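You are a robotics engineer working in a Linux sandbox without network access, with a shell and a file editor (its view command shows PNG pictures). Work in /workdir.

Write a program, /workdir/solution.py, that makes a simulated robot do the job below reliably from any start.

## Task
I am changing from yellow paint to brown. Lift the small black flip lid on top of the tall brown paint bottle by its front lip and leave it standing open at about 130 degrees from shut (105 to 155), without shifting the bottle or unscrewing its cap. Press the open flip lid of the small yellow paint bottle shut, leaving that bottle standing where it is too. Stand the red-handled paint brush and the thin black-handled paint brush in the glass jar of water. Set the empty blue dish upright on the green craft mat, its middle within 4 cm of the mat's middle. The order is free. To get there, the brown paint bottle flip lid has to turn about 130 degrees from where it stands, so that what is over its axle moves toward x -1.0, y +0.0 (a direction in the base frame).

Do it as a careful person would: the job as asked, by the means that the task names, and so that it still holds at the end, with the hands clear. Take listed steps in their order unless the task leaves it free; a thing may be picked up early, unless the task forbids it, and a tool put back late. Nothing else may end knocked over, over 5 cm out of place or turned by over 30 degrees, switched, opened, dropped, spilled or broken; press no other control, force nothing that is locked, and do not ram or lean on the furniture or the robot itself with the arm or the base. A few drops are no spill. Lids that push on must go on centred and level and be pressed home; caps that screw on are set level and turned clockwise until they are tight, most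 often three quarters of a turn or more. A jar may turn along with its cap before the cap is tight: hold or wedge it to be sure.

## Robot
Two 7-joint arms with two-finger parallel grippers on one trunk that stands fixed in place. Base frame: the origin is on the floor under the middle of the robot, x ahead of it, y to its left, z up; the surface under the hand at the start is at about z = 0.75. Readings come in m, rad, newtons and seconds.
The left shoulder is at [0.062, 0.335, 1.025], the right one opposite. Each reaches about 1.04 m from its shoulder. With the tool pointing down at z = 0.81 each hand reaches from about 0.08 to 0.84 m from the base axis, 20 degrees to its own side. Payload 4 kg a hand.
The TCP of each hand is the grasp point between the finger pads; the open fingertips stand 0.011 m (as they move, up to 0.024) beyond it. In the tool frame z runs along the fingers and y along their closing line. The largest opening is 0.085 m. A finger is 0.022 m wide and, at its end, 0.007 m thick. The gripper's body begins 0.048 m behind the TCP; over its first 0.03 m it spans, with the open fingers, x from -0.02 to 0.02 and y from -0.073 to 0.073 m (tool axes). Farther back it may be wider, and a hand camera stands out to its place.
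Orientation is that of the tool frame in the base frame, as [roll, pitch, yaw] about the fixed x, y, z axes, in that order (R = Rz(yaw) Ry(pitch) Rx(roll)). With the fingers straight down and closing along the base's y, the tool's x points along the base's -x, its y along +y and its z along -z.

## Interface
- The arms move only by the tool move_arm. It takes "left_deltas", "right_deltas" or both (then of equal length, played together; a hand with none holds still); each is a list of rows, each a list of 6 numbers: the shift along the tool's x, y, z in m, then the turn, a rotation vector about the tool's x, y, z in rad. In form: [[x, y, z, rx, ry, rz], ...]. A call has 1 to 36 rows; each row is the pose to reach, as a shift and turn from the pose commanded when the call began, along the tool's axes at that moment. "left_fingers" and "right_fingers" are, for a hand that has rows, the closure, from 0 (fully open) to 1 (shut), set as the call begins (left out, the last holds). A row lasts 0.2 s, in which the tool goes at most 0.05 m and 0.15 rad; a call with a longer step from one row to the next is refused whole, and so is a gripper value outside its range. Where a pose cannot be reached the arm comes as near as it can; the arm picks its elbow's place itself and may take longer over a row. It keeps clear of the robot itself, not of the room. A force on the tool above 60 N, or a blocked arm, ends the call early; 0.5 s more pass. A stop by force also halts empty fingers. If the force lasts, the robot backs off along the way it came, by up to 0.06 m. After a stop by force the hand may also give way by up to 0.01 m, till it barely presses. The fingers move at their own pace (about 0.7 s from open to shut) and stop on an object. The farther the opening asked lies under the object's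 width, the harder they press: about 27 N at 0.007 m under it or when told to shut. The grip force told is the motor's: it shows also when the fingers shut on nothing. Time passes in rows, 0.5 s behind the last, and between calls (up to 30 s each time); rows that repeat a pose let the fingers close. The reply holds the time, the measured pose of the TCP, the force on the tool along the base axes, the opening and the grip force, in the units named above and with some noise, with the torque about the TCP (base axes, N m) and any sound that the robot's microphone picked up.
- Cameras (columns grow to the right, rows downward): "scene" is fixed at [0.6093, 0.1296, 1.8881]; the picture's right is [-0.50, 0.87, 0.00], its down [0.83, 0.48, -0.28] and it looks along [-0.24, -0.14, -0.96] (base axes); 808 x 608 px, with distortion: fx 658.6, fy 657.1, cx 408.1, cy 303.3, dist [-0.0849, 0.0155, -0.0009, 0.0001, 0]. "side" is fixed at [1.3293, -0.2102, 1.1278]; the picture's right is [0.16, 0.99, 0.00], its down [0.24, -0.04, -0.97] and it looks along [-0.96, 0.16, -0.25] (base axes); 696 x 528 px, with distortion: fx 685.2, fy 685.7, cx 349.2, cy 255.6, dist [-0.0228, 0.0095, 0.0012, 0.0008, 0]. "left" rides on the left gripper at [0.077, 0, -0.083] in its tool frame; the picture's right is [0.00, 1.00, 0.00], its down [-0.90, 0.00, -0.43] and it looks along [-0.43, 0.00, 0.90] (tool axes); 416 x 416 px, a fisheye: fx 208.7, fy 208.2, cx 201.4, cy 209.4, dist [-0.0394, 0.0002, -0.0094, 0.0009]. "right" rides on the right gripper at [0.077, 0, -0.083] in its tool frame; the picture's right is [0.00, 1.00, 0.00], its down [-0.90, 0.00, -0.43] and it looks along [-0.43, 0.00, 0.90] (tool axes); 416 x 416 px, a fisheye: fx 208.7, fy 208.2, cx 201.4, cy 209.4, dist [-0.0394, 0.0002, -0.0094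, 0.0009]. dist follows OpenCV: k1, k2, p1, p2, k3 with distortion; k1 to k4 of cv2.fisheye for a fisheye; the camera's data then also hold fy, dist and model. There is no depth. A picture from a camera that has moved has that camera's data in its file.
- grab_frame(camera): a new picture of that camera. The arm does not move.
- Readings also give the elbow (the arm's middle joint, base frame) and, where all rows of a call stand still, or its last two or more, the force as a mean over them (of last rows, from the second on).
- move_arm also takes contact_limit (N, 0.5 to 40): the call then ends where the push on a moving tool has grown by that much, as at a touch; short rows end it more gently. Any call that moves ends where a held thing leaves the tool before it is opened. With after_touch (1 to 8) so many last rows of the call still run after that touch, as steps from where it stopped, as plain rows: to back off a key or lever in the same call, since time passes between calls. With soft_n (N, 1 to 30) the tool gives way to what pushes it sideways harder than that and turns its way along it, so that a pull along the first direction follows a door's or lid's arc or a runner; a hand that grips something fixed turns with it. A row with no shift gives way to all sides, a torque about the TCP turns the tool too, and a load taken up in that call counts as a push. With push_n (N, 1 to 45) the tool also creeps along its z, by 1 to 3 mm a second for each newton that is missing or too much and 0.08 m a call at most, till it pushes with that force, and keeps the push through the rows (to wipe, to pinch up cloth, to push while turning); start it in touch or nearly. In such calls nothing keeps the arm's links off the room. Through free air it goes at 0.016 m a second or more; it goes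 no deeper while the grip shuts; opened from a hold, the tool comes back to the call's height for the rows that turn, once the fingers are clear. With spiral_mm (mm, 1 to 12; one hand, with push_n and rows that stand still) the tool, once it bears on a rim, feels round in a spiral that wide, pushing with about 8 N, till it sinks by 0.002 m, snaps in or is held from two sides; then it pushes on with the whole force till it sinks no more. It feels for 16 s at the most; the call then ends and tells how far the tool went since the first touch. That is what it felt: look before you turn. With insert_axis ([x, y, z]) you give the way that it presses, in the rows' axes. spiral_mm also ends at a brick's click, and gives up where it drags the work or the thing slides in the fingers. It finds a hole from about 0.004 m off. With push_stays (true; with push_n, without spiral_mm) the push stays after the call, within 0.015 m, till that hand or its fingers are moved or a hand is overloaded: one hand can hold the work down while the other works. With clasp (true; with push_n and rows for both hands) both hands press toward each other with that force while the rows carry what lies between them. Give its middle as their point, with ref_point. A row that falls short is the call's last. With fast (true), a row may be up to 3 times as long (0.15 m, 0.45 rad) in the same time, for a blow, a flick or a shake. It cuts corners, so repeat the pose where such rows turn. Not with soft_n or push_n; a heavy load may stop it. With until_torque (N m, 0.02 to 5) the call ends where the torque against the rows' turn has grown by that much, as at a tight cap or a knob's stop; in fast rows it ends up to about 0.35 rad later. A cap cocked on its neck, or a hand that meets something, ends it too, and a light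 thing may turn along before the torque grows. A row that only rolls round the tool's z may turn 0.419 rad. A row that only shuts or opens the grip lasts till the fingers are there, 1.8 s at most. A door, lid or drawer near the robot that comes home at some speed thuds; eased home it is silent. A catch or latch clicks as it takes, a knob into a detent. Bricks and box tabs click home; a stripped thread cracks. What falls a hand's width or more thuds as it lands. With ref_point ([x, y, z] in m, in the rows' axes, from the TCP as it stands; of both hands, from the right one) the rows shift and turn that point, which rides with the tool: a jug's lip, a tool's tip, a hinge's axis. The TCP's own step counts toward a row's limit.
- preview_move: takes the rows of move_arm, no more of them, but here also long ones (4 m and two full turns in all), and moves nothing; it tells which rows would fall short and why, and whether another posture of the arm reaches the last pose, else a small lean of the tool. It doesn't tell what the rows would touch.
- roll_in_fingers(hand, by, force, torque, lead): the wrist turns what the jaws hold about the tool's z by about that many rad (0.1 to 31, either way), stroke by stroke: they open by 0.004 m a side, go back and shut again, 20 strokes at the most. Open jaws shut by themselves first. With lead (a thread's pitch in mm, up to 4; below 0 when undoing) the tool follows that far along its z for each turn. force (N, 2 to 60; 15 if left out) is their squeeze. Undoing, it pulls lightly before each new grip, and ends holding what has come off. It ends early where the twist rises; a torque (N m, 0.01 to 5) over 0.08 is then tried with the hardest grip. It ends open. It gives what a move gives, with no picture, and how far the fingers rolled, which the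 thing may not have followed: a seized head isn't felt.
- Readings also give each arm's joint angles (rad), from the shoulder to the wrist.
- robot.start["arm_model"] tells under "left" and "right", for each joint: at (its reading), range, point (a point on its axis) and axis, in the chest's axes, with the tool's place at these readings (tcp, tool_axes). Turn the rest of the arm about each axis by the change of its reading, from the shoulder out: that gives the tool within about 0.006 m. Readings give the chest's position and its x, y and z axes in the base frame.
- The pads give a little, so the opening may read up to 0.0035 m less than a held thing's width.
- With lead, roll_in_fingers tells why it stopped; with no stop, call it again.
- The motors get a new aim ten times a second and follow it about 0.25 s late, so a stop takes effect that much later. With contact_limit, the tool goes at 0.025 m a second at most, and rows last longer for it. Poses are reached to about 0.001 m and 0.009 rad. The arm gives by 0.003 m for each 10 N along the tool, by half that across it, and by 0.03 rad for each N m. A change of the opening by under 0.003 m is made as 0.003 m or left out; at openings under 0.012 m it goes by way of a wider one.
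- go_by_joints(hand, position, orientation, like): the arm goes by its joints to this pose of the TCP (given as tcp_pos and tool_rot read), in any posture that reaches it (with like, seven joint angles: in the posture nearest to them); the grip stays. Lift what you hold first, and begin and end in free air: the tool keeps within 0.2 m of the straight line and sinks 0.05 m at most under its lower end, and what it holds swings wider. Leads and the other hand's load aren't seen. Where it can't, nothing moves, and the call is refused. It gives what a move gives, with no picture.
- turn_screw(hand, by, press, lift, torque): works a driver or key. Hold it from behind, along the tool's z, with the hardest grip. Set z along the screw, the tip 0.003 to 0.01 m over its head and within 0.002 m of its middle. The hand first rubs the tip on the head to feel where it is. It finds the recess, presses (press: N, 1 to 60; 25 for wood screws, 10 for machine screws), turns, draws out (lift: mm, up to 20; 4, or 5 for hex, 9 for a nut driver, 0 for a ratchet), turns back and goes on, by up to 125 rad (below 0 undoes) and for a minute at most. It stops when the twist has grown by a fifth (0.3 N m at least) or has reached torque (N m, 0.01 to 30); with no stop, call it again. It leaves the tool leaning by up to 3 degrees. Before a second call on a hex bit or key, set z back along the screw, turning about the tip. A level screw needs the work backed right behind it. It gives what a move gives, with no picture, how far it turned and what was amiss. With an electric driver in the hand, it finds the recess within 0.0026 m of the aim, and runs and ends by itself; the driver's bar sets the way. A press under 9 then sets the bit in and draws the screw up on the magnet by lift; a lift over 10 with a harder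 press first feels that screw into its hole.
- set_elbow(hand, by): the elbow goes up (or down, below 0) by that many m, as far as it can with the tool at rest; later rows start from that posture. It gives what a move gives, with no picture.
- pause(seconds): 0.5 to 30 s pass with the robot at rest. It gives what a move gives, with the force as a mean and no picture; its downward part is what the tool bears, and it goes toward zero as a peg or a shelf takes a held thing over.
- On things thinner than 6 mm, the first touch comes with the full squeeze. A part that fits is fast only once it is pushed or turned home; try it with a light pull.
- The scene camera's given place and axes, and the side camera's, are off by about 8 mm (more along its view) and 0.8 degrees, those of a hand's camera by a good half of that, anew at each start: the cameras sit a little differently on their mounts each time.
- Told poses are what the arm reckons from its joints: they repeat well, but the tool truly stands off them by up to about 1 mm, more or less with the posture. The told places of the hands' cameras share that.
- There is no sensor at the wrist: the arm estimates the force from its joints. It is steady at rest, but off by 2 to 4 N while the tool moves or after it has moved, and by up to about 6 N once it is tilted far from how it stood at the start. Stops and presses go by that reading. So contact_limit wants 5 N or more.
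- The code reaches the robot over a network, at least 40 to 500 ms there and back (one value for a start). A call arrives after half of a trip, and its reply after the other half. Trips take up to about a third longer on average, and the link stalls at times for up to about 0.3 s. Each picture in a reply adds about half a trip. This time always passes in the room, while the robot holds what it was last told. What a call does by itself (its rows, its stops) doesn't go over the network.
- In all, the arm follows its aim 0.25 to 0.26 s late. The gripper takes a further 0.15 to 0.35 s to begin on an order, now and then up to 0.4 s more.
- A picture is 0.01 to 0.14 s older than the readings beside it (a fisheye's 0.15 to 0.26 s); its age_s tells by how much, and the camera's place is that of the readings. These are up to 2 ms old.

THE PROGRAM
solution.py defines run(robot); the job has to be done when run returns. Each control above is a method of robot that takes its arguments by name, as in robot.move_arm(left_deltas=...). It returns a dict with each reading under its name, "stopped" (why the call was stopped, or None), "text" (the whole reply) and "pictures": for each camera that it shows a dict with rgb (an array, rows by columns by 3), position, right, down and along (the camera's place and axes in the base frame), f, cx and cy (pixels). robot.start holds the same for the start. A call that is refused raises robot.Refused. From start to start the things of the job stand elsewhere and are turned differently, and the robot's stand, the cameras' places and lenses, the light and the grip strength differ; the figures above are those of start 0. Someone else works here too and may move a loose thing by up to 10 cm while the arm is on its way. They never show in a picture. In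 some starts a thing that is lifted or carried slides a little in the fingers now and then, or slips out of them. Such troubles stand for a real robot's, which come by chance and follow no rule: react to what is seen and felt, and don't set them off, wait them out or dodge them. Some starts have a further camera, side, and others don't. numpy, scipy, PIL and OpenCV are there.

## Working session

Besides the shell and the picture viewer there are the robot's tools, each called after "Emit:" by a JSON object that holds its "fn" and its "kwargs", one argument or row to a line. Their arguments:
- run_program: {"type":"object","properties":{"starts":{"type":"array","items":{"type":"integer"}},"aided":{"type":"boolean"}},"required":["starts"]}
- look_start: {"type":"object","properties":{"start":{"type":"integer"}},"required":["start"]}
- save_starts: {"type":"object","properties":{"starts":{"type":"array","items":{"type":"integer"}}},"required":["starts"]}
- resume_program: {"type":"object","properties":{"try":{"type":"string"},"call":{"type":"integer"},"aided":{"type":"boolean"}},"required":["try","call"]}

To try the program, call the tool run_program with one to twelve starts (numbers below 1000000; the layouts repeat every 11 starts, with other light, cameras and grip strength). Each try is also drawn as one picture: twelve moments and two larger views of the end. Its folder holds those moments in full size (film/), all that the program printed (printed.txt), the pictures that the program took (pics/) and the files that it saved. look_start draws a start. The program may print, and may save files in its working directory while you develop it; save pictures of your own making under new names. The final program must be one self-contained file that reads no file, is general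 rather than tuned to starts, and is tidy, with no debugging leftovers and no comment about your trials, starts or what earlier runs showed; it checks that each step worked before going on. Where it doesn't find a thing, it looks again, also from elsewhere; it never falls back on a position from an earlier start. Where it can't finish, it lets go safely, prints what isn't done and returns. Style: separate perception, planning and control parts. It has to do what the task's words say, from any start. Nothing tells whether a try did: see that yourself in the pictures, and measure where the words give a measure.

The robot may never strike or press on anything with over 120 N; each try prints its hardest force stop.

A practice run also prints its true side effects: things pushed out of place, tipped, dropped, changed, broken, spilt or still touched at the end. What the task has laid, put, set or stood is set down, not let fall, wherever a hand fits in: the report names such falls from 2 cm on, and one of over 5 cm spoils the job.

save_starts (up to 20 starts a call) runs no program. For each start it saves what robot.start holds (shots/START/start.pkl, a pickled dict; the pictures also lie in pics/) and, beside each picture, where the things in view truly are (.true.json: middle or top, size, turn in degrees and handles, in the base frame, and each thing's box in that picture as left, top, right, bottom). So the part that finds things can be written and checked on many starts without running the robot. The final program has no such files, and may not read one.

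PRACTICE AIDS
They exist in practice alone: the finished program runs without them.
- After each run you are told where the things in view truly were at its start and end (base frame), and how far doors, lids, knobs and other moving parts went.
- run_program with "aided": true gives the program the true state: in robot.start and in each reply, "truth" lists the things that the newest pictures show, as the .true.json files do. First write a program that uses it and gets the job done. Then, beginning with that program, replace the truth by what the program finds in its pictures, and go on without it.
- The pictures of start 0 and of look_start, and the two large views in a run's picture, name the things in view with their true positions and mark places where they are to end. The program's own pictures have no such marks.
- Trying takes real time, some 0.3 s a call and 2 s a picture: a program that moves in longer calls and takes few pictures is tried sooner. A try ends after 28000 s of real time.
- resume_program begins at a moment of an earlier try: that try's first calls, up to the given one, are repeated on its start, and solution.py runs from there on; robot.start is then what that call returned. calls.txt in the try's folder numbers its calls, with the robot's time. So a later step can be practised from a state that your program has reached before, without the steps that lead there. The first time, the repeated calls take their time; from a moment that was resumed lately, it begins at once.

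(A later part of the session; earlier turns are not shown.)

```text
truly, at the end (base frame, m): brown paint bottle flip lid middle [0.512, 0.1, 0.905], turned to 133.9 degrees (shut 0.0, open 165.0); flat paint brush middle [0.417, -0.346, 0.837], turned -164.0 degrees; brush water jar middle [0.41, -0.329, 0.797], turned 6.0 degrees; round paint brush middle [0.427, -0.339, 0.834], turned 144.0 degrees; blue mixing dish middle [0.404, 0.299, 0.766], turned 92.0 degrees; green craft mat middle [0.404, 0.3, 0.751], turned 145.0 degrees; yellow paint bottle flip lid middle [0.42, -0.201, 0.846], turned to -0.0 degrees (shut 0.0, open 165.0); heat tool plug middle [0.311, -0.448, 0.789], turned 90.0 degrees; heat tool switch middle [0.484, -0.54, 0.803], slid to 0.0 (shut 0.0, open 0.006); glue gun plug middle [0.311, -0.352, 0.789], turned 90.0 degrees; craft heat tool middle [0.488, -0.511, 0.776], turned 82.0 degrees
truly, parts that move: brown paint bottle flip lid turns from 0 (shut) to 165 (open) degrees: -0 at the start, -0 to 133.9 on the way, 133.9 at the end; yellow paint bottle flip lid turns from 0 (shut) to 165 (open) degrees: 100 at the start, -0 to 100 on the way, -0 at the end; decoupage glue bottle flip lid turns from 0 (shut) to 165 (open) degrees: -0 at the start, -0 to -0 on the way, -0 at the end; white paint bottle flip lid turns from 0 (shut) to 165 (open) degrees: -0 at the start, -0 to -0 on the way, -0 at the end; loaded glue stick slides from 0 (shut) to 55 (open) mm: 0 at the start, 0 to 0 on the way, 0 at the end; glue gun trigger turns from 0 (shut) to 20 (open) degrees: -0 at the start, -0 to -0 on the way, -0 at the end; heat tool switch slides from 0 (shut) to 6 (open) mm: 0 at the start, 0 to 0 on the way, 0 at the end
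[265] Trying to stand the red brush in the jar: the way is out of reach
[466] The job is done.
[466] real 1733 cpu 185

start 144: the program ran to its end; ended at 786 s after 436 calls; force stops 0; side effects: none; picture: runs/027_start144/film.png
truly, at the start (base frame, m): brown paint bottle flip lid middle [0.537, 0.051, 0.9], turned to -0.0 degrees (shut 0.0, open 165.0); flat paint brush middle [0.564, -0.325, 0.754], turned -180.0 degrees; brush water jar middle [0.415, -0.373, 0.797], turned -82.0 degrees; round paint brush middle [0.679, -0.325, 0.754], turned -179.0 degrees; blue mixing dish middle [0.505, -0.295, 0.764], turned 90.0 degrees; green craft mat middle [0.403, 0.251, 0.751], turned 145.0 degrees; yellow paint bottle flip lid middle [0.403, -0.253, 0.855], turned to 100.0 degrees (shut 0.0, open 165.0); brown paint bottle cap middle [0.537, 0.051, 0.889], turned 90.0 degrees; white paint bottle flip lid middle [0.391, -0.295, 0.846], turned to -0.0 degrees (shut 0.0, open 165.0); white paint bottle cap middle [0.39, -0.295, 0.835], turned 75.0 degrees; yellow paint bottle cap middle [0.42, -0.25, 0.835], turned 100.0 degrees; white paint bottle middle [0.39, -0.295, 0.794], turned 75.0 degrees; decoupage glue bottle flip lid middle [0.596, 0.06, 0.842], turned to -0.0 degrees (shut 0.0, open 165.0); glue gun plug middle [0.312, -0.402, 0.789], turned 90.0 degrees; brown paint bottle middle [0.537, 0.051, 0.821], turned 90.0 degrees; yellow paint bottle middle [0.42, -0.25, 0.794], turned 100.0 degrees
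truly, at the end (base frame, m): brown paint bottle flip lid middle [0.512, 0.053, 0.905], turned to 132.1 degrees (shut 0.0, open 165.0); flat paint brush middle [0.407, -0.391, 0.837], turned 171.0 degrees; brush water jar middle [0.415, -0.374, 0.797], turned -81.0 degrees; round paint brush middle [0.417, -0.392, 0.833], turned 128.0 degrees; blue mixing dish middle [0.403, 0.249, 0.766], turned 94.0 degrees; green craft mat middle [0.403, 0.251, 0.751], turned 145.0 degrees; yellow paint bottle flip lid middle [0.419, -0.251, 0.846], turned to -0.0 degrees (shut 0.0, open 165.0); heat tool plug middle [0.312, -0.498, 0.789], turned 90.0 degrees; glue gun plug middle [0.312, -0.402, 0.789], turned 90.0 degrees; heat tool switch middle [0.485, -0.589, 0.803], slid to 0.0 (shut 0.0, open 0.006); craft heat tool middle [0.489, -0.561, 0.776], turned 82.0 degrees; white paint bottle flip lid middle [0.391, -0.295, 0.846], turned to -0.0 degrees (shut 0.0, open 165.0); white paint bottle cap middle [0.39, -0.295, 0.835], turned 75.0 degrees
truly, parts that move: brown paint bottle flip lid turns from 0 (shut) to 165 (open) degrees: -0 at the start, -0 to 132.1 on the way, 132.1 at the end; yellow paint bottle flip lid turns from 0 (shut) to 165 (open) degrees: 100 at the start, -0 to 100 on the way, -0 at the end; white paint bottle flip lid turns from 0 (shut) to 165 (open) degrees: -0 at the start, -0 to -0 on the way, -0 at the end; decoupage glue bottle flip lid turns from 0 (shut) to 165 (open) degrees: -0 at the start, -0 to -0 on the way, -0 at the end; heat tool switch slides from 0 (shut) to 6 (open) mm: 0 at the start, 0 to 0 on the way, 0 at the end; loaded glue stick slides from 0 (shut) to 55 (open) mm: 0 at the start, 0 to 0 on the way, 0 at the end; glue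 gun trigger turns from 0 (shut) to 20 (open) degrees: -0 at the start, -0 to -0 on the way, -0 at the end
[436] The job is done.
[436] real 1636 cpu 142

start 145: the program ran to its end; ended at 1102 s after 583 calls; force stops 0; side effects: none; picture: runs/027_start145/film.png
truly, at the start (base frame, m): brown paint bottle flip lid middle [0.587, 0.101, 0.9], turned to -0.0 degrees (shut 0.0, open 165.0); flat paint brush middle [0.614, -0.275, 0.754], turned -180.0 degrees; brush water jar middle [0.461, -0.338, 0.797], turned 0.0 degrees; round paint brush middle [0.729, -0.275, 0.754], turned -179.0 degrees; blue mixing dish middle [0.555, -0.245, 0.764], turned 90.0 degrees; green craft mat middle [0.453, 0.301, 0.751], turned 145.0 degrees; yellow paint bottle flip lid middle [0.453, -0.203, 0.855], turned to 100.0 degrees (shut 0.0, open 165.0); brown paint bottle cap middle [0.587, 0.101, 0.889], turned 90.0 degrees; white paint bottle flip lid middle [0.441, -0.245, 0.846], turned to -0.0 degrees (shut 0.0, open 165.0); white paint bottle cap middle [0.44, -0.245, 0.835], turned 75.0 degrees; yellow paint bottle cap middle [0.47, -0.2, 0.835], turned 100.0 degrees; loaded glue stick middle [0.287, 0.011, 0.881], slid to 0.0 (shut 0.0, open 0.055); glue gun plug middle [0.362, -0.352, 0.789], turned 90.0 degrees; white paint bottle middle [0.44, -0.245, 0.794], turned 75.0 degrees; brown paint bottle middle [0.587, 0.101, 0.821], turned 90.0 degrees; heat tool plug middle [0.362, -0.448, 0.789], turned 90.0 degrees
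truly, at the end (base frame, m): brown paint bottle flip lid middle [0.561, 0.098, 0.904], turned to 135.8 degrees (shut 0.0, open 165.0); flat paint brush middle [0.465, -0.356, 0.837], turned -140.0 degrees; brush water jar middle [0.461, -0.338, 0.797], turned 0.0 degrees; round paint brush middle [0.479, -0.345, 0.834], turned 27.0 degrees; blue mixing dish middle [0.454, 0.3, 0.766], turned 83.0 degrees; green craft mat middle [0.453, 0.301, 0.751], turned 145.0 degrees; yellow paint bottle flip lid middle [0.471, -0.2, 0.846], turned to -0.0 degrees (shut 0.0, open 165.0); heat tool plug middle [0.362, -0.448, 0.789], turned 90.0 degrees; heat tool switch middle [0.535, -0.539, 0.803], slid to 0.0 (shut 0.0, open 0.006); glue gun plug middle [0.362, -0.352, 0.789], turned 90.0 degrees; craft heat tool middle [0.539, -0.511, 0.776], turned 82.0 degrees
truly, parts that move: brown paint bottle flip lid turns from 0 (shut) to 165 (open) degrees: -0 at the start, -0 to 135.8 on the way, 135.8 at the end; yellow paint bottle flip lid turns from 0 (shut) to 165 (open) degrees: 100 at the start, -0 to 100 on the way, -0 at the end; white paint bottle flip lid turns from 0 (shut) to 165 (open) degrees: -0 at the start, -0 to -0 on the way, -0 at the end; loaded glue stick slides from 0 (shut) to 55 (open) mm: 0 at the start, 0 to 0 on the way, 0 at the end; decoupage glue bottle flip lid turns from 0 (shut) to 165 (open) degrees: -0 at the start, -0 to -0 on the way, -0 at the end; glue gun trigger turns from 0 (shut) to 20 (open) degrees: -0 at the start, -0 to -0 on the way, -0 at the end; glue gun switch slides from 0 (shut) to 5 (open) mm: -0 at the start, -0 to -0 on the way, -0 at the end; heat tool switch slides from 0 (shut) to 6 (open) mm: 0 at the start, 0 to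 0 on the way, 0 at the end
[319] Trying to stand the black brush in the jar: what the hand held has slipped out
[583] The job is done.
[583] real 1874 cpu 179

start 146: the program ran to its end; ended at 772 s after 437 calls; force stops 0; side effects: none; picture: runs/027_start146/film.png
truly, at the start (base frame, m): brown paint bottle flip lid middle [0.637, 0.101, 0.9], turned to -0.0 degrees (shut 0.0, open 165.0); flat paint brush middle [0.664, -0.275, 0.754], turned -180.0 degrees; brush water jar middle [0.546, -0.336, 0.797], turned -179.0 degrees; round paint brush middle [0.779, -0.275, 0.754], turned -179.0 degrees; blue mixing dish middle [0.605, -0.245, 0.764], turned 90.0 degrees; green craft mat middle [0.503, 0.301, 0.751], turned 145.0 degrees; yellow paint bottle flip lid middle [0.503, -0.203, 0.855], turned to 100.0 degrees (shut 0.0, open 165.0); white paint bottle flip lid middle [0.491, -0.245, 0.846], turned to -0.0 degrees (shut 0.0, open 165.0); white paint bottle cap middle [0.49, -0.245, 0.835], turned 75.0 degrees; yellow paint bottle cap middle [0.52, -0.2, 0.835], turned 100.0 degrees; glue gun plug middle [0.412, -0.352, 0.789], turned 90.0 degrees; white paint bottle middle [0.49, -0.245, 0.794], turned 75.0 degrees; loaded glue stick middle [0.337, 0.011, 0.881], slid to 0.0 (shut 0.0, open 0.055); yellow paint bottle middle [0.52, -0.2, 0.794], turned 100.0 degrees; heat tool plug middle [0.412, -0.448, 0.789], turned 90.0 degrees; hot glue gun middle [0.354, -0.006, 0.827], turned 90.0 degrees
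truly, at the end (base frame, m): brown paint bottle flip lid middle [0.613, 0.099, 0.906], turned to 127.2 degrees (shut 0.0, open 165.0); flat paint brush middle [0.544, -0.354, 0.836], turned 158.0 degrees; brush water jar middle [0.546, -0.336, 0.797], turned -179.0 degrees; round paint brush middle [0.534, -0.35, 0.833], turned 161.0 degrees; blue mixing dish middle [0.504, 0.303, 0.766], turned 89.0 degrees; green craft mat middle [0.503, 0.301, 0.751], turned 145.0 degrees; yellow paint bottle flip lid middle [0.518, -0.2, 0.846], turned to -0.0 degrees (shut 0.0, open 165.0); heat tool plug middle [0.412, -0.448, 0.789], turned 90.0 degrees; glue gun plug middle [0.412, -0.352, 0.789], turned 90.0 degrees; heat tool switch middle [0.585, -0.539, 0.803], slid to 0.0 (shut 0.0, open 0.006)
truly, parts that move: brown paint bottle flip lid turns from 0 (shut) to 165 (open) degrees: -0 at the start, -0 to 127.2 on the way, 127.2 at the end; yellow paint bottle flip lid turns from 0 (shut) to 165 (open) degrees: 100 at the start, -0 to 100 on the way, -0 at the end; white paint bottle flip lid turns from 0 (shut) to 165 (open) degrees: -0 at the start, -0 to -0 on the way, -0 at the end; loaded glue stick slides from 0 (shut) to 55 (open) mm: 0 at the start, 0 to 0 on the way, 0 at the end; glue gun switch slides from 0 (shut) to 5 (open) mm: -0 at the start, -0 to -0 on the way, -0 at the end; glue gun trigger turns from 0 (shut) to 20 (open) degrees: -0 at the start, -0 to -0 on the way, -0 at the end; decoupage glue bottle flip lid turns from 0 (shut) to 165 (open) degrees: -0 at the start, -0 to -0 on the way, -0 at the end; heat tool switch slides from 0 (shut) to 6 (open) mm: 0 at the start, 0 to 0 on the way, 0 at the end
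[437] The job is done.
[437] real 1470 cpu 140

start 147: the program ran to its end; ended at 852 s after 440 calls; force stops 0; side effects: none; picture: runs/027_start147/film.png
truly, at the start (base frame, m): brown paint bottle flip lid middle [0.587, 0.151, 0.9], turned to -0.0 degrees (shut 0.0, open 165.0); flat paint brush middle [0.614, -0.225, 0.754], turned -180.0 degrees; brush water jar middle [0.469, -0.277, 0.797], turned -174.0 degrees; round paint brush middle [0.729, -0.225, 0.754], turned -179.0 degrees; blue mixing dish middle [0.555, -0.195, 0.764], turned 90.0 degrees; green craft mat middle [0.453, 0.351, 0.751], turned 145.0 degrees; yellow paint bottle flip lid middle [0.453, -0.153, 0.855], turned to 100.0 degrees (shut 0.0, open 165.0); white paint bottle flip lid middle [0.441, -0.195, 0.846], turned to -0.0 degrees (shut 0.0, open 165.0); white paint bottle cap middle [0.44, -0.195, 0.835], turned 75.0 degrees; yellow paint bottle cap middle [0.47, -0.15, 0.835], turned 100.0 degrees; brown paint bottle cap middle [0.587, 0.151, 0.889], turned 90.0 degrees; glue gun plug middle [0.362, -0.302, 0.789], turned 90.0 degrees; white paint bottle middle [0.44, -0.195, 0.794], turned 75.0 degrees; loaded glue stick middle [0.287, 0.061, 0.881], slid to 0.0 (shut 0.0, open 0.055); heat tool plug middle [0.362, -0.398, 0.789], turned 90.0 degrees; yellow paint bottle middle [0.47, -0.15, 0.794], turned 100.0 degrees
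truly, at the end (base frame, m): brown paint bottle flip lid middle [0.562, 0.149, 0.904], turned to 136.8 degrees (shut 0.0, open 165.0); flat paint brush middle [0.481, -0.29, 0.836], turned -139.0 degrees; brush water jar middle [0.469, -0.277, 0.797], turned -174.0 degrees; round paint brush middle [0.484, -0.282, 0.836], turned 171.0 degrees; blue mixing dish middle [0.454, 0.351, 0.766], turned 88.0 degrees; green craft mat middle [0.453, 0.351, 0.751], turned 145.0 degrees; yellow paint bottle flip lid middle [0.47, -0.15, 0.846], turned to -0.0 degrees (shut 0.0, open 165.0); heat tool plug middle [0.362, -0.398, 0.789], turned 90.0 degrees; heat tool switch middle [0.535, -0.489, 0.803], slid to 0.0 (shut 0.0, open 0.006); glue gun plug middle [0.362, -0.302, 0.789], turned 90.0 degrees; craft heat tool middle [0.539, -0.461, 0.776], turned 82.0 degrees
truly, parts that move: brown paint bottle flip lid turns from 0 (shut) to 165 (open) degrees: -0 at the start, -0 to 136.8 on the way, 136.8 at the end; yellow paint bottle flip lid turns from 0 (shut) to 165 (open) degrees: 100 at the start, -0 to 100 on the way, -0 at the end; white paint bottle flip lid turns from 0 (shut) to 165 (open) degrees: -0 at the start, -0 to -0 on the way, -0 at the end; loaded glue stick slides from 0 (shut) to 55 (open) mm: 0 at the start, 0 to 0 on the way, 0 at the end; decoupage glue bottle flip lid turns from 0 (shut) to 165 (open) degrees: -0 at the start, -0 to -0 on the way, -0 at the end; glue gun trigger turns from 0 (shut) to 20 (open) degrees: -0 at the start, -0 to -0 on the way, -0 at the end; glue gun switch slides from 0 (shut) to 5 (open) mm: -0 at the start, -0 to -0 on the way, -0 at the end; heat tool switch slides from 0 (shut) to 6 (open) mm: 0 at the start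, 0 to 0 on the way, 0 at the end
[440] The job is done.
[440] real 1597 cpu 154

start 148: the program ran to its end; ended at 831 s after 438 calls; force stops 0; side effects: none; picture: runs/027_start148/film.png
truly, at the start (base frame, m): brown paint bottle flip lid middle [0.587, 0.101, 0.9], turned to -0.0 degrees (shut 0.0, open 165.0); flat paint brush middle [0.614, -0.275, 0.754], turned -180.0 degrees; brush water jar middle [0.518, -0.336, 0.797], turned -178.0 degrees; round paint brush middle [0.729, -0.275, 0.754], turned -179.0 degrees; blue mixing dish middle [0.555, -0.245, 0.764], turned 90.0 degrees; green craft mat middle [0.453, 0.301, 0.751], turned 145.0 degrees; yellow paint bottle flip lid middle [0.453, -0.203, 0.855], turned to 100.0 degrees (shut 0.0, open 165.0); white paint bottle flip lid middle [0.441, -0.245, 0.846], turned to -0.0 degrees (shut 0.0, open 165.0); white paint bottle cap middle [0.44, -0.245, 0.835], turned 75.0 degrees; yellow paint bottle cap middle [0.47, -0.2, 0.835], turned 100.0 degrees; white paint bottle middle [0.44, -0.245, 0.794], turned 75.0 degrees; yellow paint bottle middle [0.47, -0.2, 0.794], turned 100.0 degrees; glue gun plug middle [0.362, -0.352, 0.789], turned 90.0 degrees; yellow paint dish middle [0.565, -0.155, 0.764], turned 90.0 degrees; heat tool plug middle [0.362, -0.448, 0.789], turned 90.0 degrees; wooden plaque middle [0.675, -0.3, 0.753], turned 94.0 degrees
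truly, at the end (base frame, m): brown paint bottle flip lid middle [0.562, 0.1, 0.905], turned to 134.0 degrees (shut 0.0, open 165.0); flat paint brush middle [0.513, -0.353, 0.836], turned 177.0 degrees; brush water jar middle [0.518, -0.336, 0.797], turned -178.0 degrees; round paint brush middle [0.523, -0.352, 0.832], turned 166.0 degrees; blue mixing dish middle [0.454, 0.299, 0.766], turned 90.0 degrees; green craft mat middle [0.453, 0.301, 0.751], turned 145.0 degrees; yellow paint bottle flip lid middle [0.471, -0.2, 0.846], turned to -0.0 degrees (shut 0.0, open 165.0); heat tool plug middle [0.362, -0.448, 0.789], turned 90.0 degrees; heat tool switch middle [0.535, -0.539, 0.803], slid to 0.0 (shut 0.0, open 0.006); glue gun plug middle [0.362, -0.352, 0.789], turned 90.0 degrees; craft heat tool middle [0.539, -0.511, 0.776], turned 82.0 degrees
truly, parts that move: brown paint bottle flip lid turns from 0 (shut) to 165 (open) degrees: -0 at the start, -0 to 134 on the way, 134 at the end; yellow paint bottle flip lid turns from 0 (shut) to 165 (open) degrees: 100 at the start, -0 to 100 on the way, -0 at the end; white paint bottle flip lid turns from 0 (shut) to 165 (open) degrees: -0 at the start, -0 to -0 on the way, -0 at the end; heat tool switch slides from 0 (shut) to 6 (open) mm: 0 at the start, 0 to 0 on the way, 0 at the end; loaded glue stick slides from 0 (shut) to 55 (open) mm: 0 at the start, 0 to 0 on the way, 0 at the end; glue gun trigger turns from 0 (shut) to 20 (open) degrees: -0 at the start, -0 to -0 on the way, -0 at the end; glue gun switch slides from 0 (shut) to 5 (open) mm: -0 at the start, -0 to -0 on the way, -0 at the end; decoupage glue bottle flip lid turns from 0 (shut) to 165 (open) degrees: -0 at the start, -0 to -0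 on the way, -0 at the end
[438] The job is done.
[438] real 1542 cpu 137
```

```bash
cd /workdir; ls runs | tail -20; cat tools/lg.sh; tools/lg.sh 027_start142 300 470
```

```text
026_start129
026_start130
026_start131
026_start132
026_start133
026_start134
026_start135
026_start136
027_start137
027_start138
027_start139
027_start140
027_start141
027_start142
027_start143
027_start144
027_start145
027_start146
027_start147
027_start148
#!/bin/bash
# lg.sh run from to
python3 - "$@" <<'P'
import sys,glob,re
f=glob.glob('/workdir/runs/'+sys.argv[1]+'*/log.txt')[0]; a,b=int(sys.argv[2]),int(sys.argv[3]); n=0
for l in open(f):
    m=re.match(r'(\d+) ',l)
    if m: n=int(m.group(1))
    if a<=n<=b and not (m and ('>find>' in l or 'survey' in l or '>park>' in l or ' prev ' in l and 'short' not in l) and 'REFUSED' not in l):
        l=re.sub(r'stopped in row (\d+) \(\w+ hand\): the force on the tool changed[^\']*',r'TOUCH\1',l.rstrip())
        print(re.sub(r'\s+',' ',l).replace('array','').replace('np.float64','')[:230])
P
 # find red brush {'tip': ([ 0.565 , -0.1792, 0.7548]), 'axis': ([ 0.0007, -1. , 0. ])} (3s)
 # best_pinch 0.156 open 0.0149 off -0.0017 slack 0.0050 (0s)
 # plan right cost 0.000 z0 [ 0. 0. -1.] end [ 0.435 -0.301 0.932] z [-0.24 -0.9 -0.37] (0s)
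312 t580 r move stand_brush>take_brush>begin>travel>rise>move [ 0.6086 -0.2966 1.0014] F[ 1.1 0.8 -0.9] w0.0851
313 t582 r go_b stand_brush>take_brush>begin>travel>swing [ 0.5634 -0.3354 1.0025] F[ 0.5 1.1 -1.3] w0.0851
315 t584 r move stand_brush>take_brush>begin>travel>move [ 0.5633 -0.3359 0.8533] F[ 0.4 0.5 -0.7] w0.0851
 # best_pinch 0.156 open 0.0147 off -0.0019 slack 0.0045 (0s)
318 t588 r move stand_brush>take_brush>grip [ 0.5632 -0.3362 0.854 ] F[ 0.6 1.6 -0.2] w0.015
319 t590 r move stand_brush>take_brush>move [ 0.564 -0.3348 0.7994] F[-0.2 0.2 0.2] w0.015
320 t593 r move stand_brush>take_brush>touch_down>feel [ 0.5643 -0.3347 0.7751] F[0.8 0. 1.1] w0.015 ["TOUCH15's line, as far along as "]
321 t595 r move stand_brush>take_brush>take>grip [ 0.5644 -0.3346 0.7752] F[1.1 0. 0.6] w0.0063
322 t597 r move stand_brush>carry>move [ 0.5627 -0.3356 0.8856] F[ 0.9 0.1 -0.1] w0.0 ['heard: thud', 'stopped in row 6 (right hand): the held thing left the tool; the commanded pose is now the measured one']
!!! Trying to stand the red brush in the jar: what the hand held has slipped out
323 t598 r move withdraw>withdraw>move [ 0.5624 -0.3355 0.9363] F[0.9 0.9 0.1] w0.0
324 t600 r move withdraw>withdraw>rise>move [ 0.5621 -0.336 1.0018] F[ 0.2 1.8 -1. ] w0.0
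 # find jar {'foot': ([ 0.4255, -0.3345, 0.7508])} (1s)
 # is_standing red brush False {'tip': ([ 0.5626, -0.2406, 0.7548]), 'axis': ([ 0.0007, -1. , 0. ])} (2s)
 # find red brush {'tip': ([ 0.5582, -0.1914, 0.7548]), 'axis': ([ 0.0161, -0.9999, 0. ])} (5s)
 # best_pinch 0.140 open 0.0176 off -0.0007 slack 0.0090 (0s)
 # plan right cost 0.005 z0 [ 0. 0. -1.] end [ 0.426 -0.375 0.918] z [-0.01 0.93 -0.37] (2s)
365 t657 r move stand_brush>take_brush>begin>travel>rise>move [ 0.6038 -0.309 1.0014] F[ 1.8 -0.2 -1.3] w0.0851
366 t659 r go_b stand_brush>take_brush>begin>travel>swing [ 0.5604 -0.3318 1.0022] F[ 0.2 0.7 -0.5] w0.0851
367 t659 r prev stand_brush>take_brush>begin>travel>reaches [ 0.5604 -0.3318 1.0022] F[ 0.2 0.7 -0.5] w0.0851 ['right hand would fall short: row 21, 22, 23, 24, 25, 26, 27, 28, 29, 30 (row 21: joint 6, 7 at its end (1 is at the sh
!!! Trying to stand the red brush in the jar: the way is out of reach
 # find jar {'foot': ([ 0.4255, -0.3345, 0.7508])} (1s)
 # is_standing red brush False {'tip': ([ 0.5582, -0.1914, 0.7548]), 'axis': ([ 0.0161, -0.9999, 0. ])} (2s)
 # find red brush {'tip': ([ 0.5584, -0.1914, 0.7548]), 'axis': ([ 0.0167, -0.9999, 0. ])} (2s)
 # best_pinch 0.140 open 0.0176 off -0.0007 slack 0.0090 (0s)
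 # plan right cost 0.006 z0 [ 0. 0. -1.] end [ 0.406 -0.37 0.918] z [ 0.45 0.81 -0.37] (5s)
393 t699 r move stand_brush>take_brush>begin>travel>rise>move [ 0.6032 -0.3088 1.0015] F[-0.2 1.2 -1. ] w0.0851
394 t701 r go_b stand_brush>take_brush>begin>travel>swing [ 0.5603 -0.3309 1.0028] F[ 0.7 1.1 -0.7] w0.0851
395 t701 r prev stand_brush>take_brush>begin>travel>reaches [ 0.5603 -0.3309 1.0028] F[ 0.7 1.1 -0.7] w0.0851 ['right hand would fall short: row 21, 22, 29, 30, 31, 32 (row 21: joint 6, 7 at its end (1 is at the shoulder); short b
!!! Trying to stand the red brush in the jar: the way is out of reach
 # find jar {'foot': ([ 0.4255, -0.3345, 0.7508])} (1s)
 # is_standing red brush False {'tip': ([ 0.5584, -0.1914, 0.7548]), 'axis': ([ 0.0167, -0.9999, 0. ])} (2s)
 # find red brush {'tip': ([ 0.5583, -0.1914, 0.7548]), 'axis': ([ 0.017 , -0.9999, 0. ])} (2s)
 # best_pinch 0.140 open 0.0176 off -0.0007 slack 0.0090 (0s)
 # plan right cost 0.012 z0 [ 0. 0. -1.] end [ 0.435 -0.295 0.918] z [-0.22 -0.9 -0.37] (20s)
421 t755 r move stand_brush>take_brush>begin>travel>rise>move [ 0.6038 -0.3081 1.0022] F[ 0.1 1. -0.7] w0.0851
422 t764 r go_b stand_brush>take_brush>begin>travel>swing [ 0.5593 -0.3313 1.0022] F[ 0.6 -0.6 0.4] w0.0851
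424 t766 r move stand_brush>take_brush>begin>travel>move [ 0.5605 -0.3313 0.8548] F[1.1 0.2 0.3] w0.0851
 # best_pinch 0.140 open 0.0181 off -0.0005 slack 0.0100 (0s)
427 t770 r move stand_brush>take_brush>grip [ 0.5602 -0.3316 0.8549] F[-0.5 1.4 0.1] w0.0178
428 t771 r move stand_brush>take_brush>move [ 0.5595 -0.3354 0.7991] F[0.3 0.7 0.2] w0.0178
429 t775 r move stand_brush>take_brush>touch_down>feel [ 0.5599 -0.335 0.7751] F[0.3 0.4 0.6] w0.0178 ["TOUCH16's line, as far along as "]
430 t777 r move stand_brush>take_brush>take>grip [ 0.5599 -0.335 0.7751] F[ 0.6 0.3 -0.2] w0.0073
431 t780 r move stand_brush>carry>move [ 0.4442 -0.2591 0.9575] F[ 0.6 0.6 -1.3] w0.0063
434 t786 r move stand_brush>carry>move [ 0.4175 -0.3684 1.0128] F[-2.3 0.4 0.9] w0.0059
435 t788 r move stand_brush>move [ 0.4173 -0.3667 0.9828] F[-2.7 1.5 -0.6] w0.0059
436 t792 r move stand_brush>touch_down>feel [ 0.4205 -0.3553 0.9219] F[-2.1 0.5 0.4] w0.0059 ["TOUCH18's line, as far along as "]
437 t794 r move stand_brush>touch_down>feel [ 0.4206 -0.354 0.9216] F[-2.5 0.1 0.1] w0.0059 ["TOUCH3's line, as far along as t"]
!!! Trying to stand the red brush in the jar: the brush met something on its way into the jar
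438 t799 r move withdraw>withdraw>put_back>move [ 0.4433 -0.2654 0.9601] F[ 0. -0.2 -1. ] w0.0059
439 t804 r move withdraw>withdraw>put_back>move [ 0.5594 -0.3338 0.7952] F[ 0.2 0.1 -0.8] w0.0059
440 t807 r move withdraw>withdraw>put_back>feel [ 0.5599 -0.3344 0.7767] F[ 0.7 -0.2 1.2] w0.0059 ["TOUCH13's line, as far along as "]
441 t808 r move withdraw>withdraw>put_back>release>grip [ 0.5599 -0.3344 0.7767] F[ 0.8 -0.1 0.3] w0.0178
442 t810 r move withdraw>withdraw>move [ 0.5595 -0.3355 0.8269] F[-0.1 -0.4 0.1] w0.0178
443 t812 r move withdraw>withdraw>rise>move [ 0.56 -0.3351 1.0022] F[1.5 0.5 0.3] w0.0178
```

```bash
cd /workdir; cat src/e_job.py
```

```text
# ======================================================================================
# The job
# ======================================================================================

TABLE = 0.75
ATTEMPTS = 6
ROUNDS = 4
PATIENCE = 3000
HOLD_OFF = 20
ANY_FRONT = rad(np.arange(0, 360, 15))
TOLD_OPENING = np.array([-1.0, 0.0, 0.0])


class Job:
    """Each step has a check, which looks, and an action, which is tried till the check holds."""

    def __init__(self, robot):
        self.readings = dict(robot.start)
        self.arms = {hand: Arm(robot, hand, self.readings) for hand in SIDE}
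        self.kinematics = {hand: arm.kinematics for hand, arm in self.arms.items()}
        self.scene = None
        self.recent = {}
        self.way, self.failed = None, []
        self.lifts = self.missed_pinches = 0
        self.steps = {
            "shut the yellow bottle's lid": (self.yellow_is_shut, partial(self.shut_lid, "yellow bottle")),
            "set the dish on the mat": (self.dish_is_on_mat, self.move_dish),
            "open the brown bottle's lid": (self.brown_is_open, self.open_brown),
            **{f"stand the {name} in the jar": (partial(self.is_standing, name), partial(self.stand_brush, name))
               for name in ("red brush", "black brush")},
        }

    @property
    def table(self):
        return self.scene.table if self.scene else TABLE

    # ---- getting about and looking

    def park(self, hand):
        if not self.arms[hand].is_at(parked(hand, self.table), 0.02):
            self.arms[hand].travel([parked(hand, self.table)], self.table)

    def withdraw(self):
        for arm in self.arms.values():
            arm.withdraw(self.table)

    def look(self, arm):
        view = arm.look()
        if self.scene:
            self.scene.mosaic.match(view)
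        return view

    def look_from(self, hand, poses):
        """Views from those of the poses that the arm can get to."""
        arm, views = self.arms[hand], []
        self.park(OTHER[hand])
        if arm.read("grip_width") < FULL_OPENING - 0.003:
            arm.grip(FULL_OPENING)
        for T in map(arm.kinematics.spanned, poses):
            with noted("Taking a view"):
                if views and angle_between(T, arm.pose) < 0.1:
                    arm.move([T])
                else:
                    arm.travel([T], self.table)
                views.append(self.look(arm))
        if len(views) < 2:
            raise Fault("the camera can't get there")
        return views

    def survey(self, aside=(0, 0, 0)):
        return [view for hand in SIDE for view in self.look_from(hand, survey_poses(hand, self.table, aside))]

    def find(self, name, near=None):
        """Looks closely where a thing was, then all over the table; keeps what it finds and returns the close views."""
        things, finder = self.scene.things, FINDERS[name]
        if name in self.recent:
            return self.recent[name]
        near = things[name].foot if near is None and things[name] else near
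        searches = [(0.03, 0.03, 0), (-0.02, -0.02, -0.03)]
        for _ in range(5):
            thing = None
            if near is not None:
                height = self.table + (0.34 if name in ("jar", "mat") else 0.295)
                views = self.look_from(nearer_hand(near), close_poses(nearer_hand(near), near, height))
                thing = finder(views, self.table, near, 0.2)
                if thing and apart(thing.foot, near) < 0.04:
                    things[name], self.recent[name] = thing, views
                    return views
            if thing is None and not searches:
                break
            thing = thing or finder(self.survey(searches.pop(0)), self.table, *WORKSPACE)
            near = thing.foot if thing else None
        raise Lost(f"the {name} isn't found")

    def plan(self, ways, without, beside=None):
        surfaces = np.vstack([self.scene.surfaces(without)] + ([beside.surfaces()] if beside else []))
        way = choose(ways, surfaces, self.table, self.kinematics, self.failed)
        if way is None:
            raise Fault(f"there is no clear way to handle the {without}")
        return way

    def begin(self, way, opening=FULL_OPENING):
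        """Takes the way's hand to its first pose and returns the arm."""
        arm, self.way = self.arms[way.hand], way
        if abs(arm.read("grip_width") - opening) > 0.003:
            arm.grip(opening)
        arm.travel(way.poses, self.table)
        return arm

    # ---- the lids

    def lid_swing(self, name, fronts):
        views = self.find(name)
        bottle = fit_lid(self.scene.things[name], views, fronts)
        if bottle is None:
            raise Fault(f"the {name}'s lid doesn't show plainly")
        self.scene.things[name] = bottle
        return np.degrees(bottle.swing)

    @contextmanager
    def steadied(self, name, way, toward, opening):
        """Brings both hands to a bottle and yields the way's arm and the other, which holds the bottle meanwhile."""
        bottle = self.scene.things[name]
        width = 2 * bottle.radius
        steadying = self.plan(holding_ways(bottle, OTHER[way.hand], toward), name, beside=way)
        self.park(way.hand)
        holder, worker = self.begin(steadying, width + BERTH), self.begin(way, opening)
        outlines = Outlines([self.look(holder), self.look(worker)], bottle.foot + UP * bottle.cap_top, 0.045, blackness)
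        if outlines.crops and outlines.shares(bottle.top()[:1]).max() < 0.45:
            raise Fault(f"the {name} has moved")
        self.way = steadying
        holder.move(steadying["approach"][1:], 0.005, guard=8)
        holder.take(width - 0.006, width + 0.004)
        self.way = None
        try:
            yield worker, holder
        finally:
            worker.withdraw(self.table)
            holder.bear(6)
        holder.release(width + BERTH)

    def yellow_is_shut(self):
        return self.lid_swing("yellow bottle", ANY_FRONT) < 8

    def shut_lid(self, name):
        way = self.plan(shutting_ways(self.scene.things[name]), name)
        with self.steadied(name, way, bearing(way.poses[0][:3, 0]), opening=0) as (arm, holder):
            holder.bear(4)
            arm.move(way["approach"][1:], 0.005, guard=8)
            arm.feel(way["sweep"], 12, 0.003)
            for force in (8, 16):
                if "click" not in arm.readings["text"]:
                    arm.feel(way["press"], force, 0.001)

    def brown_is_open(self):
        return 112 < self.lid_swing("brown bottle", ANY_FRONT) < 148

    def open_brown(self):
        name = "brown bottle"
        bottle = self.scene.things[name]
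        if bottle.swing > rad(130):
            return self.shut_lid(name)
        shut, bite = bottle.swing < rad(8), 0.0017 if bottle.swing < rad(30) else -0.002
        if shut:
            # Lip and hinge look much alike when shut: the side that the task tells is tried first.
            if (heading(bottle.front) @ TOLD_OPENING > 0.7) == (self.lifts % 5 < 3):
                self.lid_swing(name, [bottle.front + np.pi])
            bottle, bite = self.scene.things[name], bite + 0.0012 * min(self.lifts, 2)
        way = self.plan(lifting_ways(bottle, bite), name)
        toward = bearing(-way.poses[0][:3, 2]) - SIDE[way.hand] * rad(HOLD_OFF)
        with self.steadied(name, way, toward, opening=FULL_OPENING) as (arm, holder):
            arm.move(way["approach"][1:], 0.005, guard=10)
            try:
                holder.bear(20)
                arm.move(way["touch"], 0.002, guard=18)
                self.lifts += shut
                if shut and arm.pry(0.011) < 3:
                    raise Fault("the finger missed the lip")
                arm.move(way["lift"], 0.002, guard=18)
                arm.move(way["swing"], 0.002, guard=12)
            except Fault:
                arm.lean(heading(bottle.front) * 0.025)
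                raise
            arm.move(way["leave"], 0.01)

    # ---- the dish

    def dish_is_on_mat(self):
        self.find("mat")
        self.find("dish")
        dish, mat = self.scene.things["dish"], self.scene.things["mat"]
        return dish.tilt == 0 and apart(dish.foot, mat.foot) < 0.025

    def move_dish(self):
        dish, mat = self.scene.things["dish"], self.scene.things["mat"]
        way = self.plan(dish_ways(dish, mat.foot + UP * Mat.HEIGHT), "dish")
        self.park(OTHER[way.hand])
        arm = self.begin(way)
        grasp = way["approach"][-1]
        arm.move([backed(grasp, 0.03)], 0.005, guard=7)
        if not dish.shows_in(self.look(arm)):
            raise Fault("the dish has moved")
        arm.move([grasp], 0.005, guard=7)
        arm.take(2 * Dish.FOOT_RADIUS + 0.003, 2 * Dish.radius + 0.004)
        place = way["lower"][-1]
        self.carry("dish", arm, way["lift"][1:] + way["carry"][1:] + [shifted(place, UP * 0.025)])
        if not arm.touch_down(place, 0.008):
            raise Fault("the dish met no mat")
        arm.release(FULL_OPENING)
        self.scene.things["dish"] = Dish(mat.foot)

    def carry(self, name, arm, poses, step=0.025):
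        """Moves with a thing in the hand; if it slips out, it is looked for under the hand."""
        try:
            arm.move(poses, step)
        finally:
            if not arm.trail:
                thing = self.scene.things[name]
                self.scene.things[name] = thing.shifted(at_height(arm.pose[:3, 3] - thing.foot, 0))

    # ---- the brushes

    def is_standing(self, name):
        views = self.find("jar")
        brush = find_standing(BRUSHES[name], views, self.scene.things["jar"])
        if brush:
            self.scene.things[name] = brush
        return brush is not None

    def stand_brush(self, name):
        views, brush = self.find(name), self.scene.things[name]
        pinch = best_pinch(brush, HANDLE, finger_room(brush, views, HANDLE))
        if pinch.slack < 0.0035 + 0.002 * self.missed_pinches:
            at_neck = best_pinch(brush, NECK, finger_room(brush, views, NECK))
            if at_neck.slack > pinch.slack:
                return self.lay_clear(name, at_neck)
        jar = self.scene.things["jar"]
        way = self.plan(standing_ways(brush, pinch, jar, self.kinematics), name)
        arm, held = self.take_brush(name, way)
        self.carry(name, arm, way["lift"] + way["carry"][1:])
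        seen = find_jar([self.look(arm)], self.table, jar.foot, 0.12)
        if seen and apart(seen.foot, jar.foot) > 0.008:
            raise Fault("the jar has moved")
        self.carry(name, arm, way["swing"][1:])
        as_held = brush_frame(pinched(brush, way.pinch), UP) @ np.linalg.inv(brush_frame(held, UP))
        over, entry, end = (T @ as_held for T in way["lower"])
        arm.move([over, entry], 0.004, guard=6)
        arm.touch_down(end, 0.01, slack=0.01, step=0.004)
        if arm.pose[2, 3] > end[2, 3] + 0.02:
            raise Fault("the brush met something on its way into the jar")
        arm.release(RELEASE)

    def take_brush(self, name, way):
        """Takes a lying brush; returns the arm and the brush in the tool's frame."""
        self.park(OTHER[way.hand])
        arm = self.begin(way)
        view = self.look(arm)
        brush = fit_brush(self.scene.things[name], [view])
        if brush_score(brush, [view], 0, brush.length, share=0.4) < 0.35:
            raise Fault(f"the {name} has moved")
        places = np.array([way.pinch.along])
        pinch = replace(best_pinch(brush, places, finger_room(brush, [view], places)), side=way.pinch.side)
        grasp = pinch_pose(brush, pinch, arm.kinematics)
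        arm.grip(pinch.opening)
        arm.move([backed(grasp, 0.025)], 0.015)
        arm.touch_down(grasp, 0.02, slack=0.002)
        held = brush.moved(np.linalg.inv(arm.pose))
        if held.at(pinch.along)[2] > fingertip(pinch.opening) - 0.0015:
            self.missed_pinches += 1
            raise Fault("a finger came down on something")
        arm.take(0.002, 0.013)
        return arm, replace(held, tip=held.tip * [1, 0, 1], axis=unit(held.axis * [1, 0, 1]))

    def lay_clear(self, name, pinch):
        """Takes a brush whose handle is hemmed in by its neck, and lays it where the handle is free."""
        way = self.plan(laying_ways(self.scene.things[name], pinch, self.scene, self.kinematics), name)
        arm, held = self.take_brush(name, way)
        place = shifted(way["lower"][-1], -UP * 0.01)
        self.carry(name, arm, way["lift"] + way["carry"][1:] + [shifted(place, UP * 0.022)])
        if not arm.touch_down(place, 0.008):
            raise Fault("the brush met no table")
        self.scene.things[name] = held.moved(arm.pose)
        arm.release(0.016)

    # ---- the whole

    def complete(self, step):
        """Tries a step till its check holds; returns how many tries that took, or None if it never held."""
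        check, act = self.steps[step]
        self.failed, self.missed_pinches = [], 0
        for attempt in range(ATTEMPTS + 1):
            self.way = None
            try:
                if check():
                    return attempt
                if attempt == ATTEMPTS or self.readings["time"] > PATIENCE:
                    return None
                act()
            except Fault as fault:
                print(f"Trying to {step}: {fault}")
                if isinstance(fault, Lost):
                    return None
                if self.way:
                    self.failed.append((self.way, 1.0 if isinstance(fault, OutOfReach) else 0.01))
            self.recent = {}
            self.withdraw()
        return None

    def run(self):
        """Goes through the steps, and again till a round finds nothing to do; returns those not done."""
        tries, given_up = dict.fromkeys(self.steps), []
        try:
            self.scene = Scene(self.survey(), self.table)
            for _ in range(ROUNDS):
                steps = [step for step in self.steps if given_up.count(step) < 2]
                for step in steps:
                    tries[step] = self.complete(step)
                given_up += [step for step in steps if tries[step] is None]
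                if all(tries[step] == 0 for step in steps):
                    break
            for hand in SIDE:
                self.park(hand)
        except Exception as trouble:
            print(f"Stopped: {trouble!r}")
        self.withdraw()
        return [step for step, count in tries.items() if count is None]


def run(robot):
    undone = Job(robot).run()
    print("Not done: " + "; ".join(undone) if undone else "The job is done.")
```

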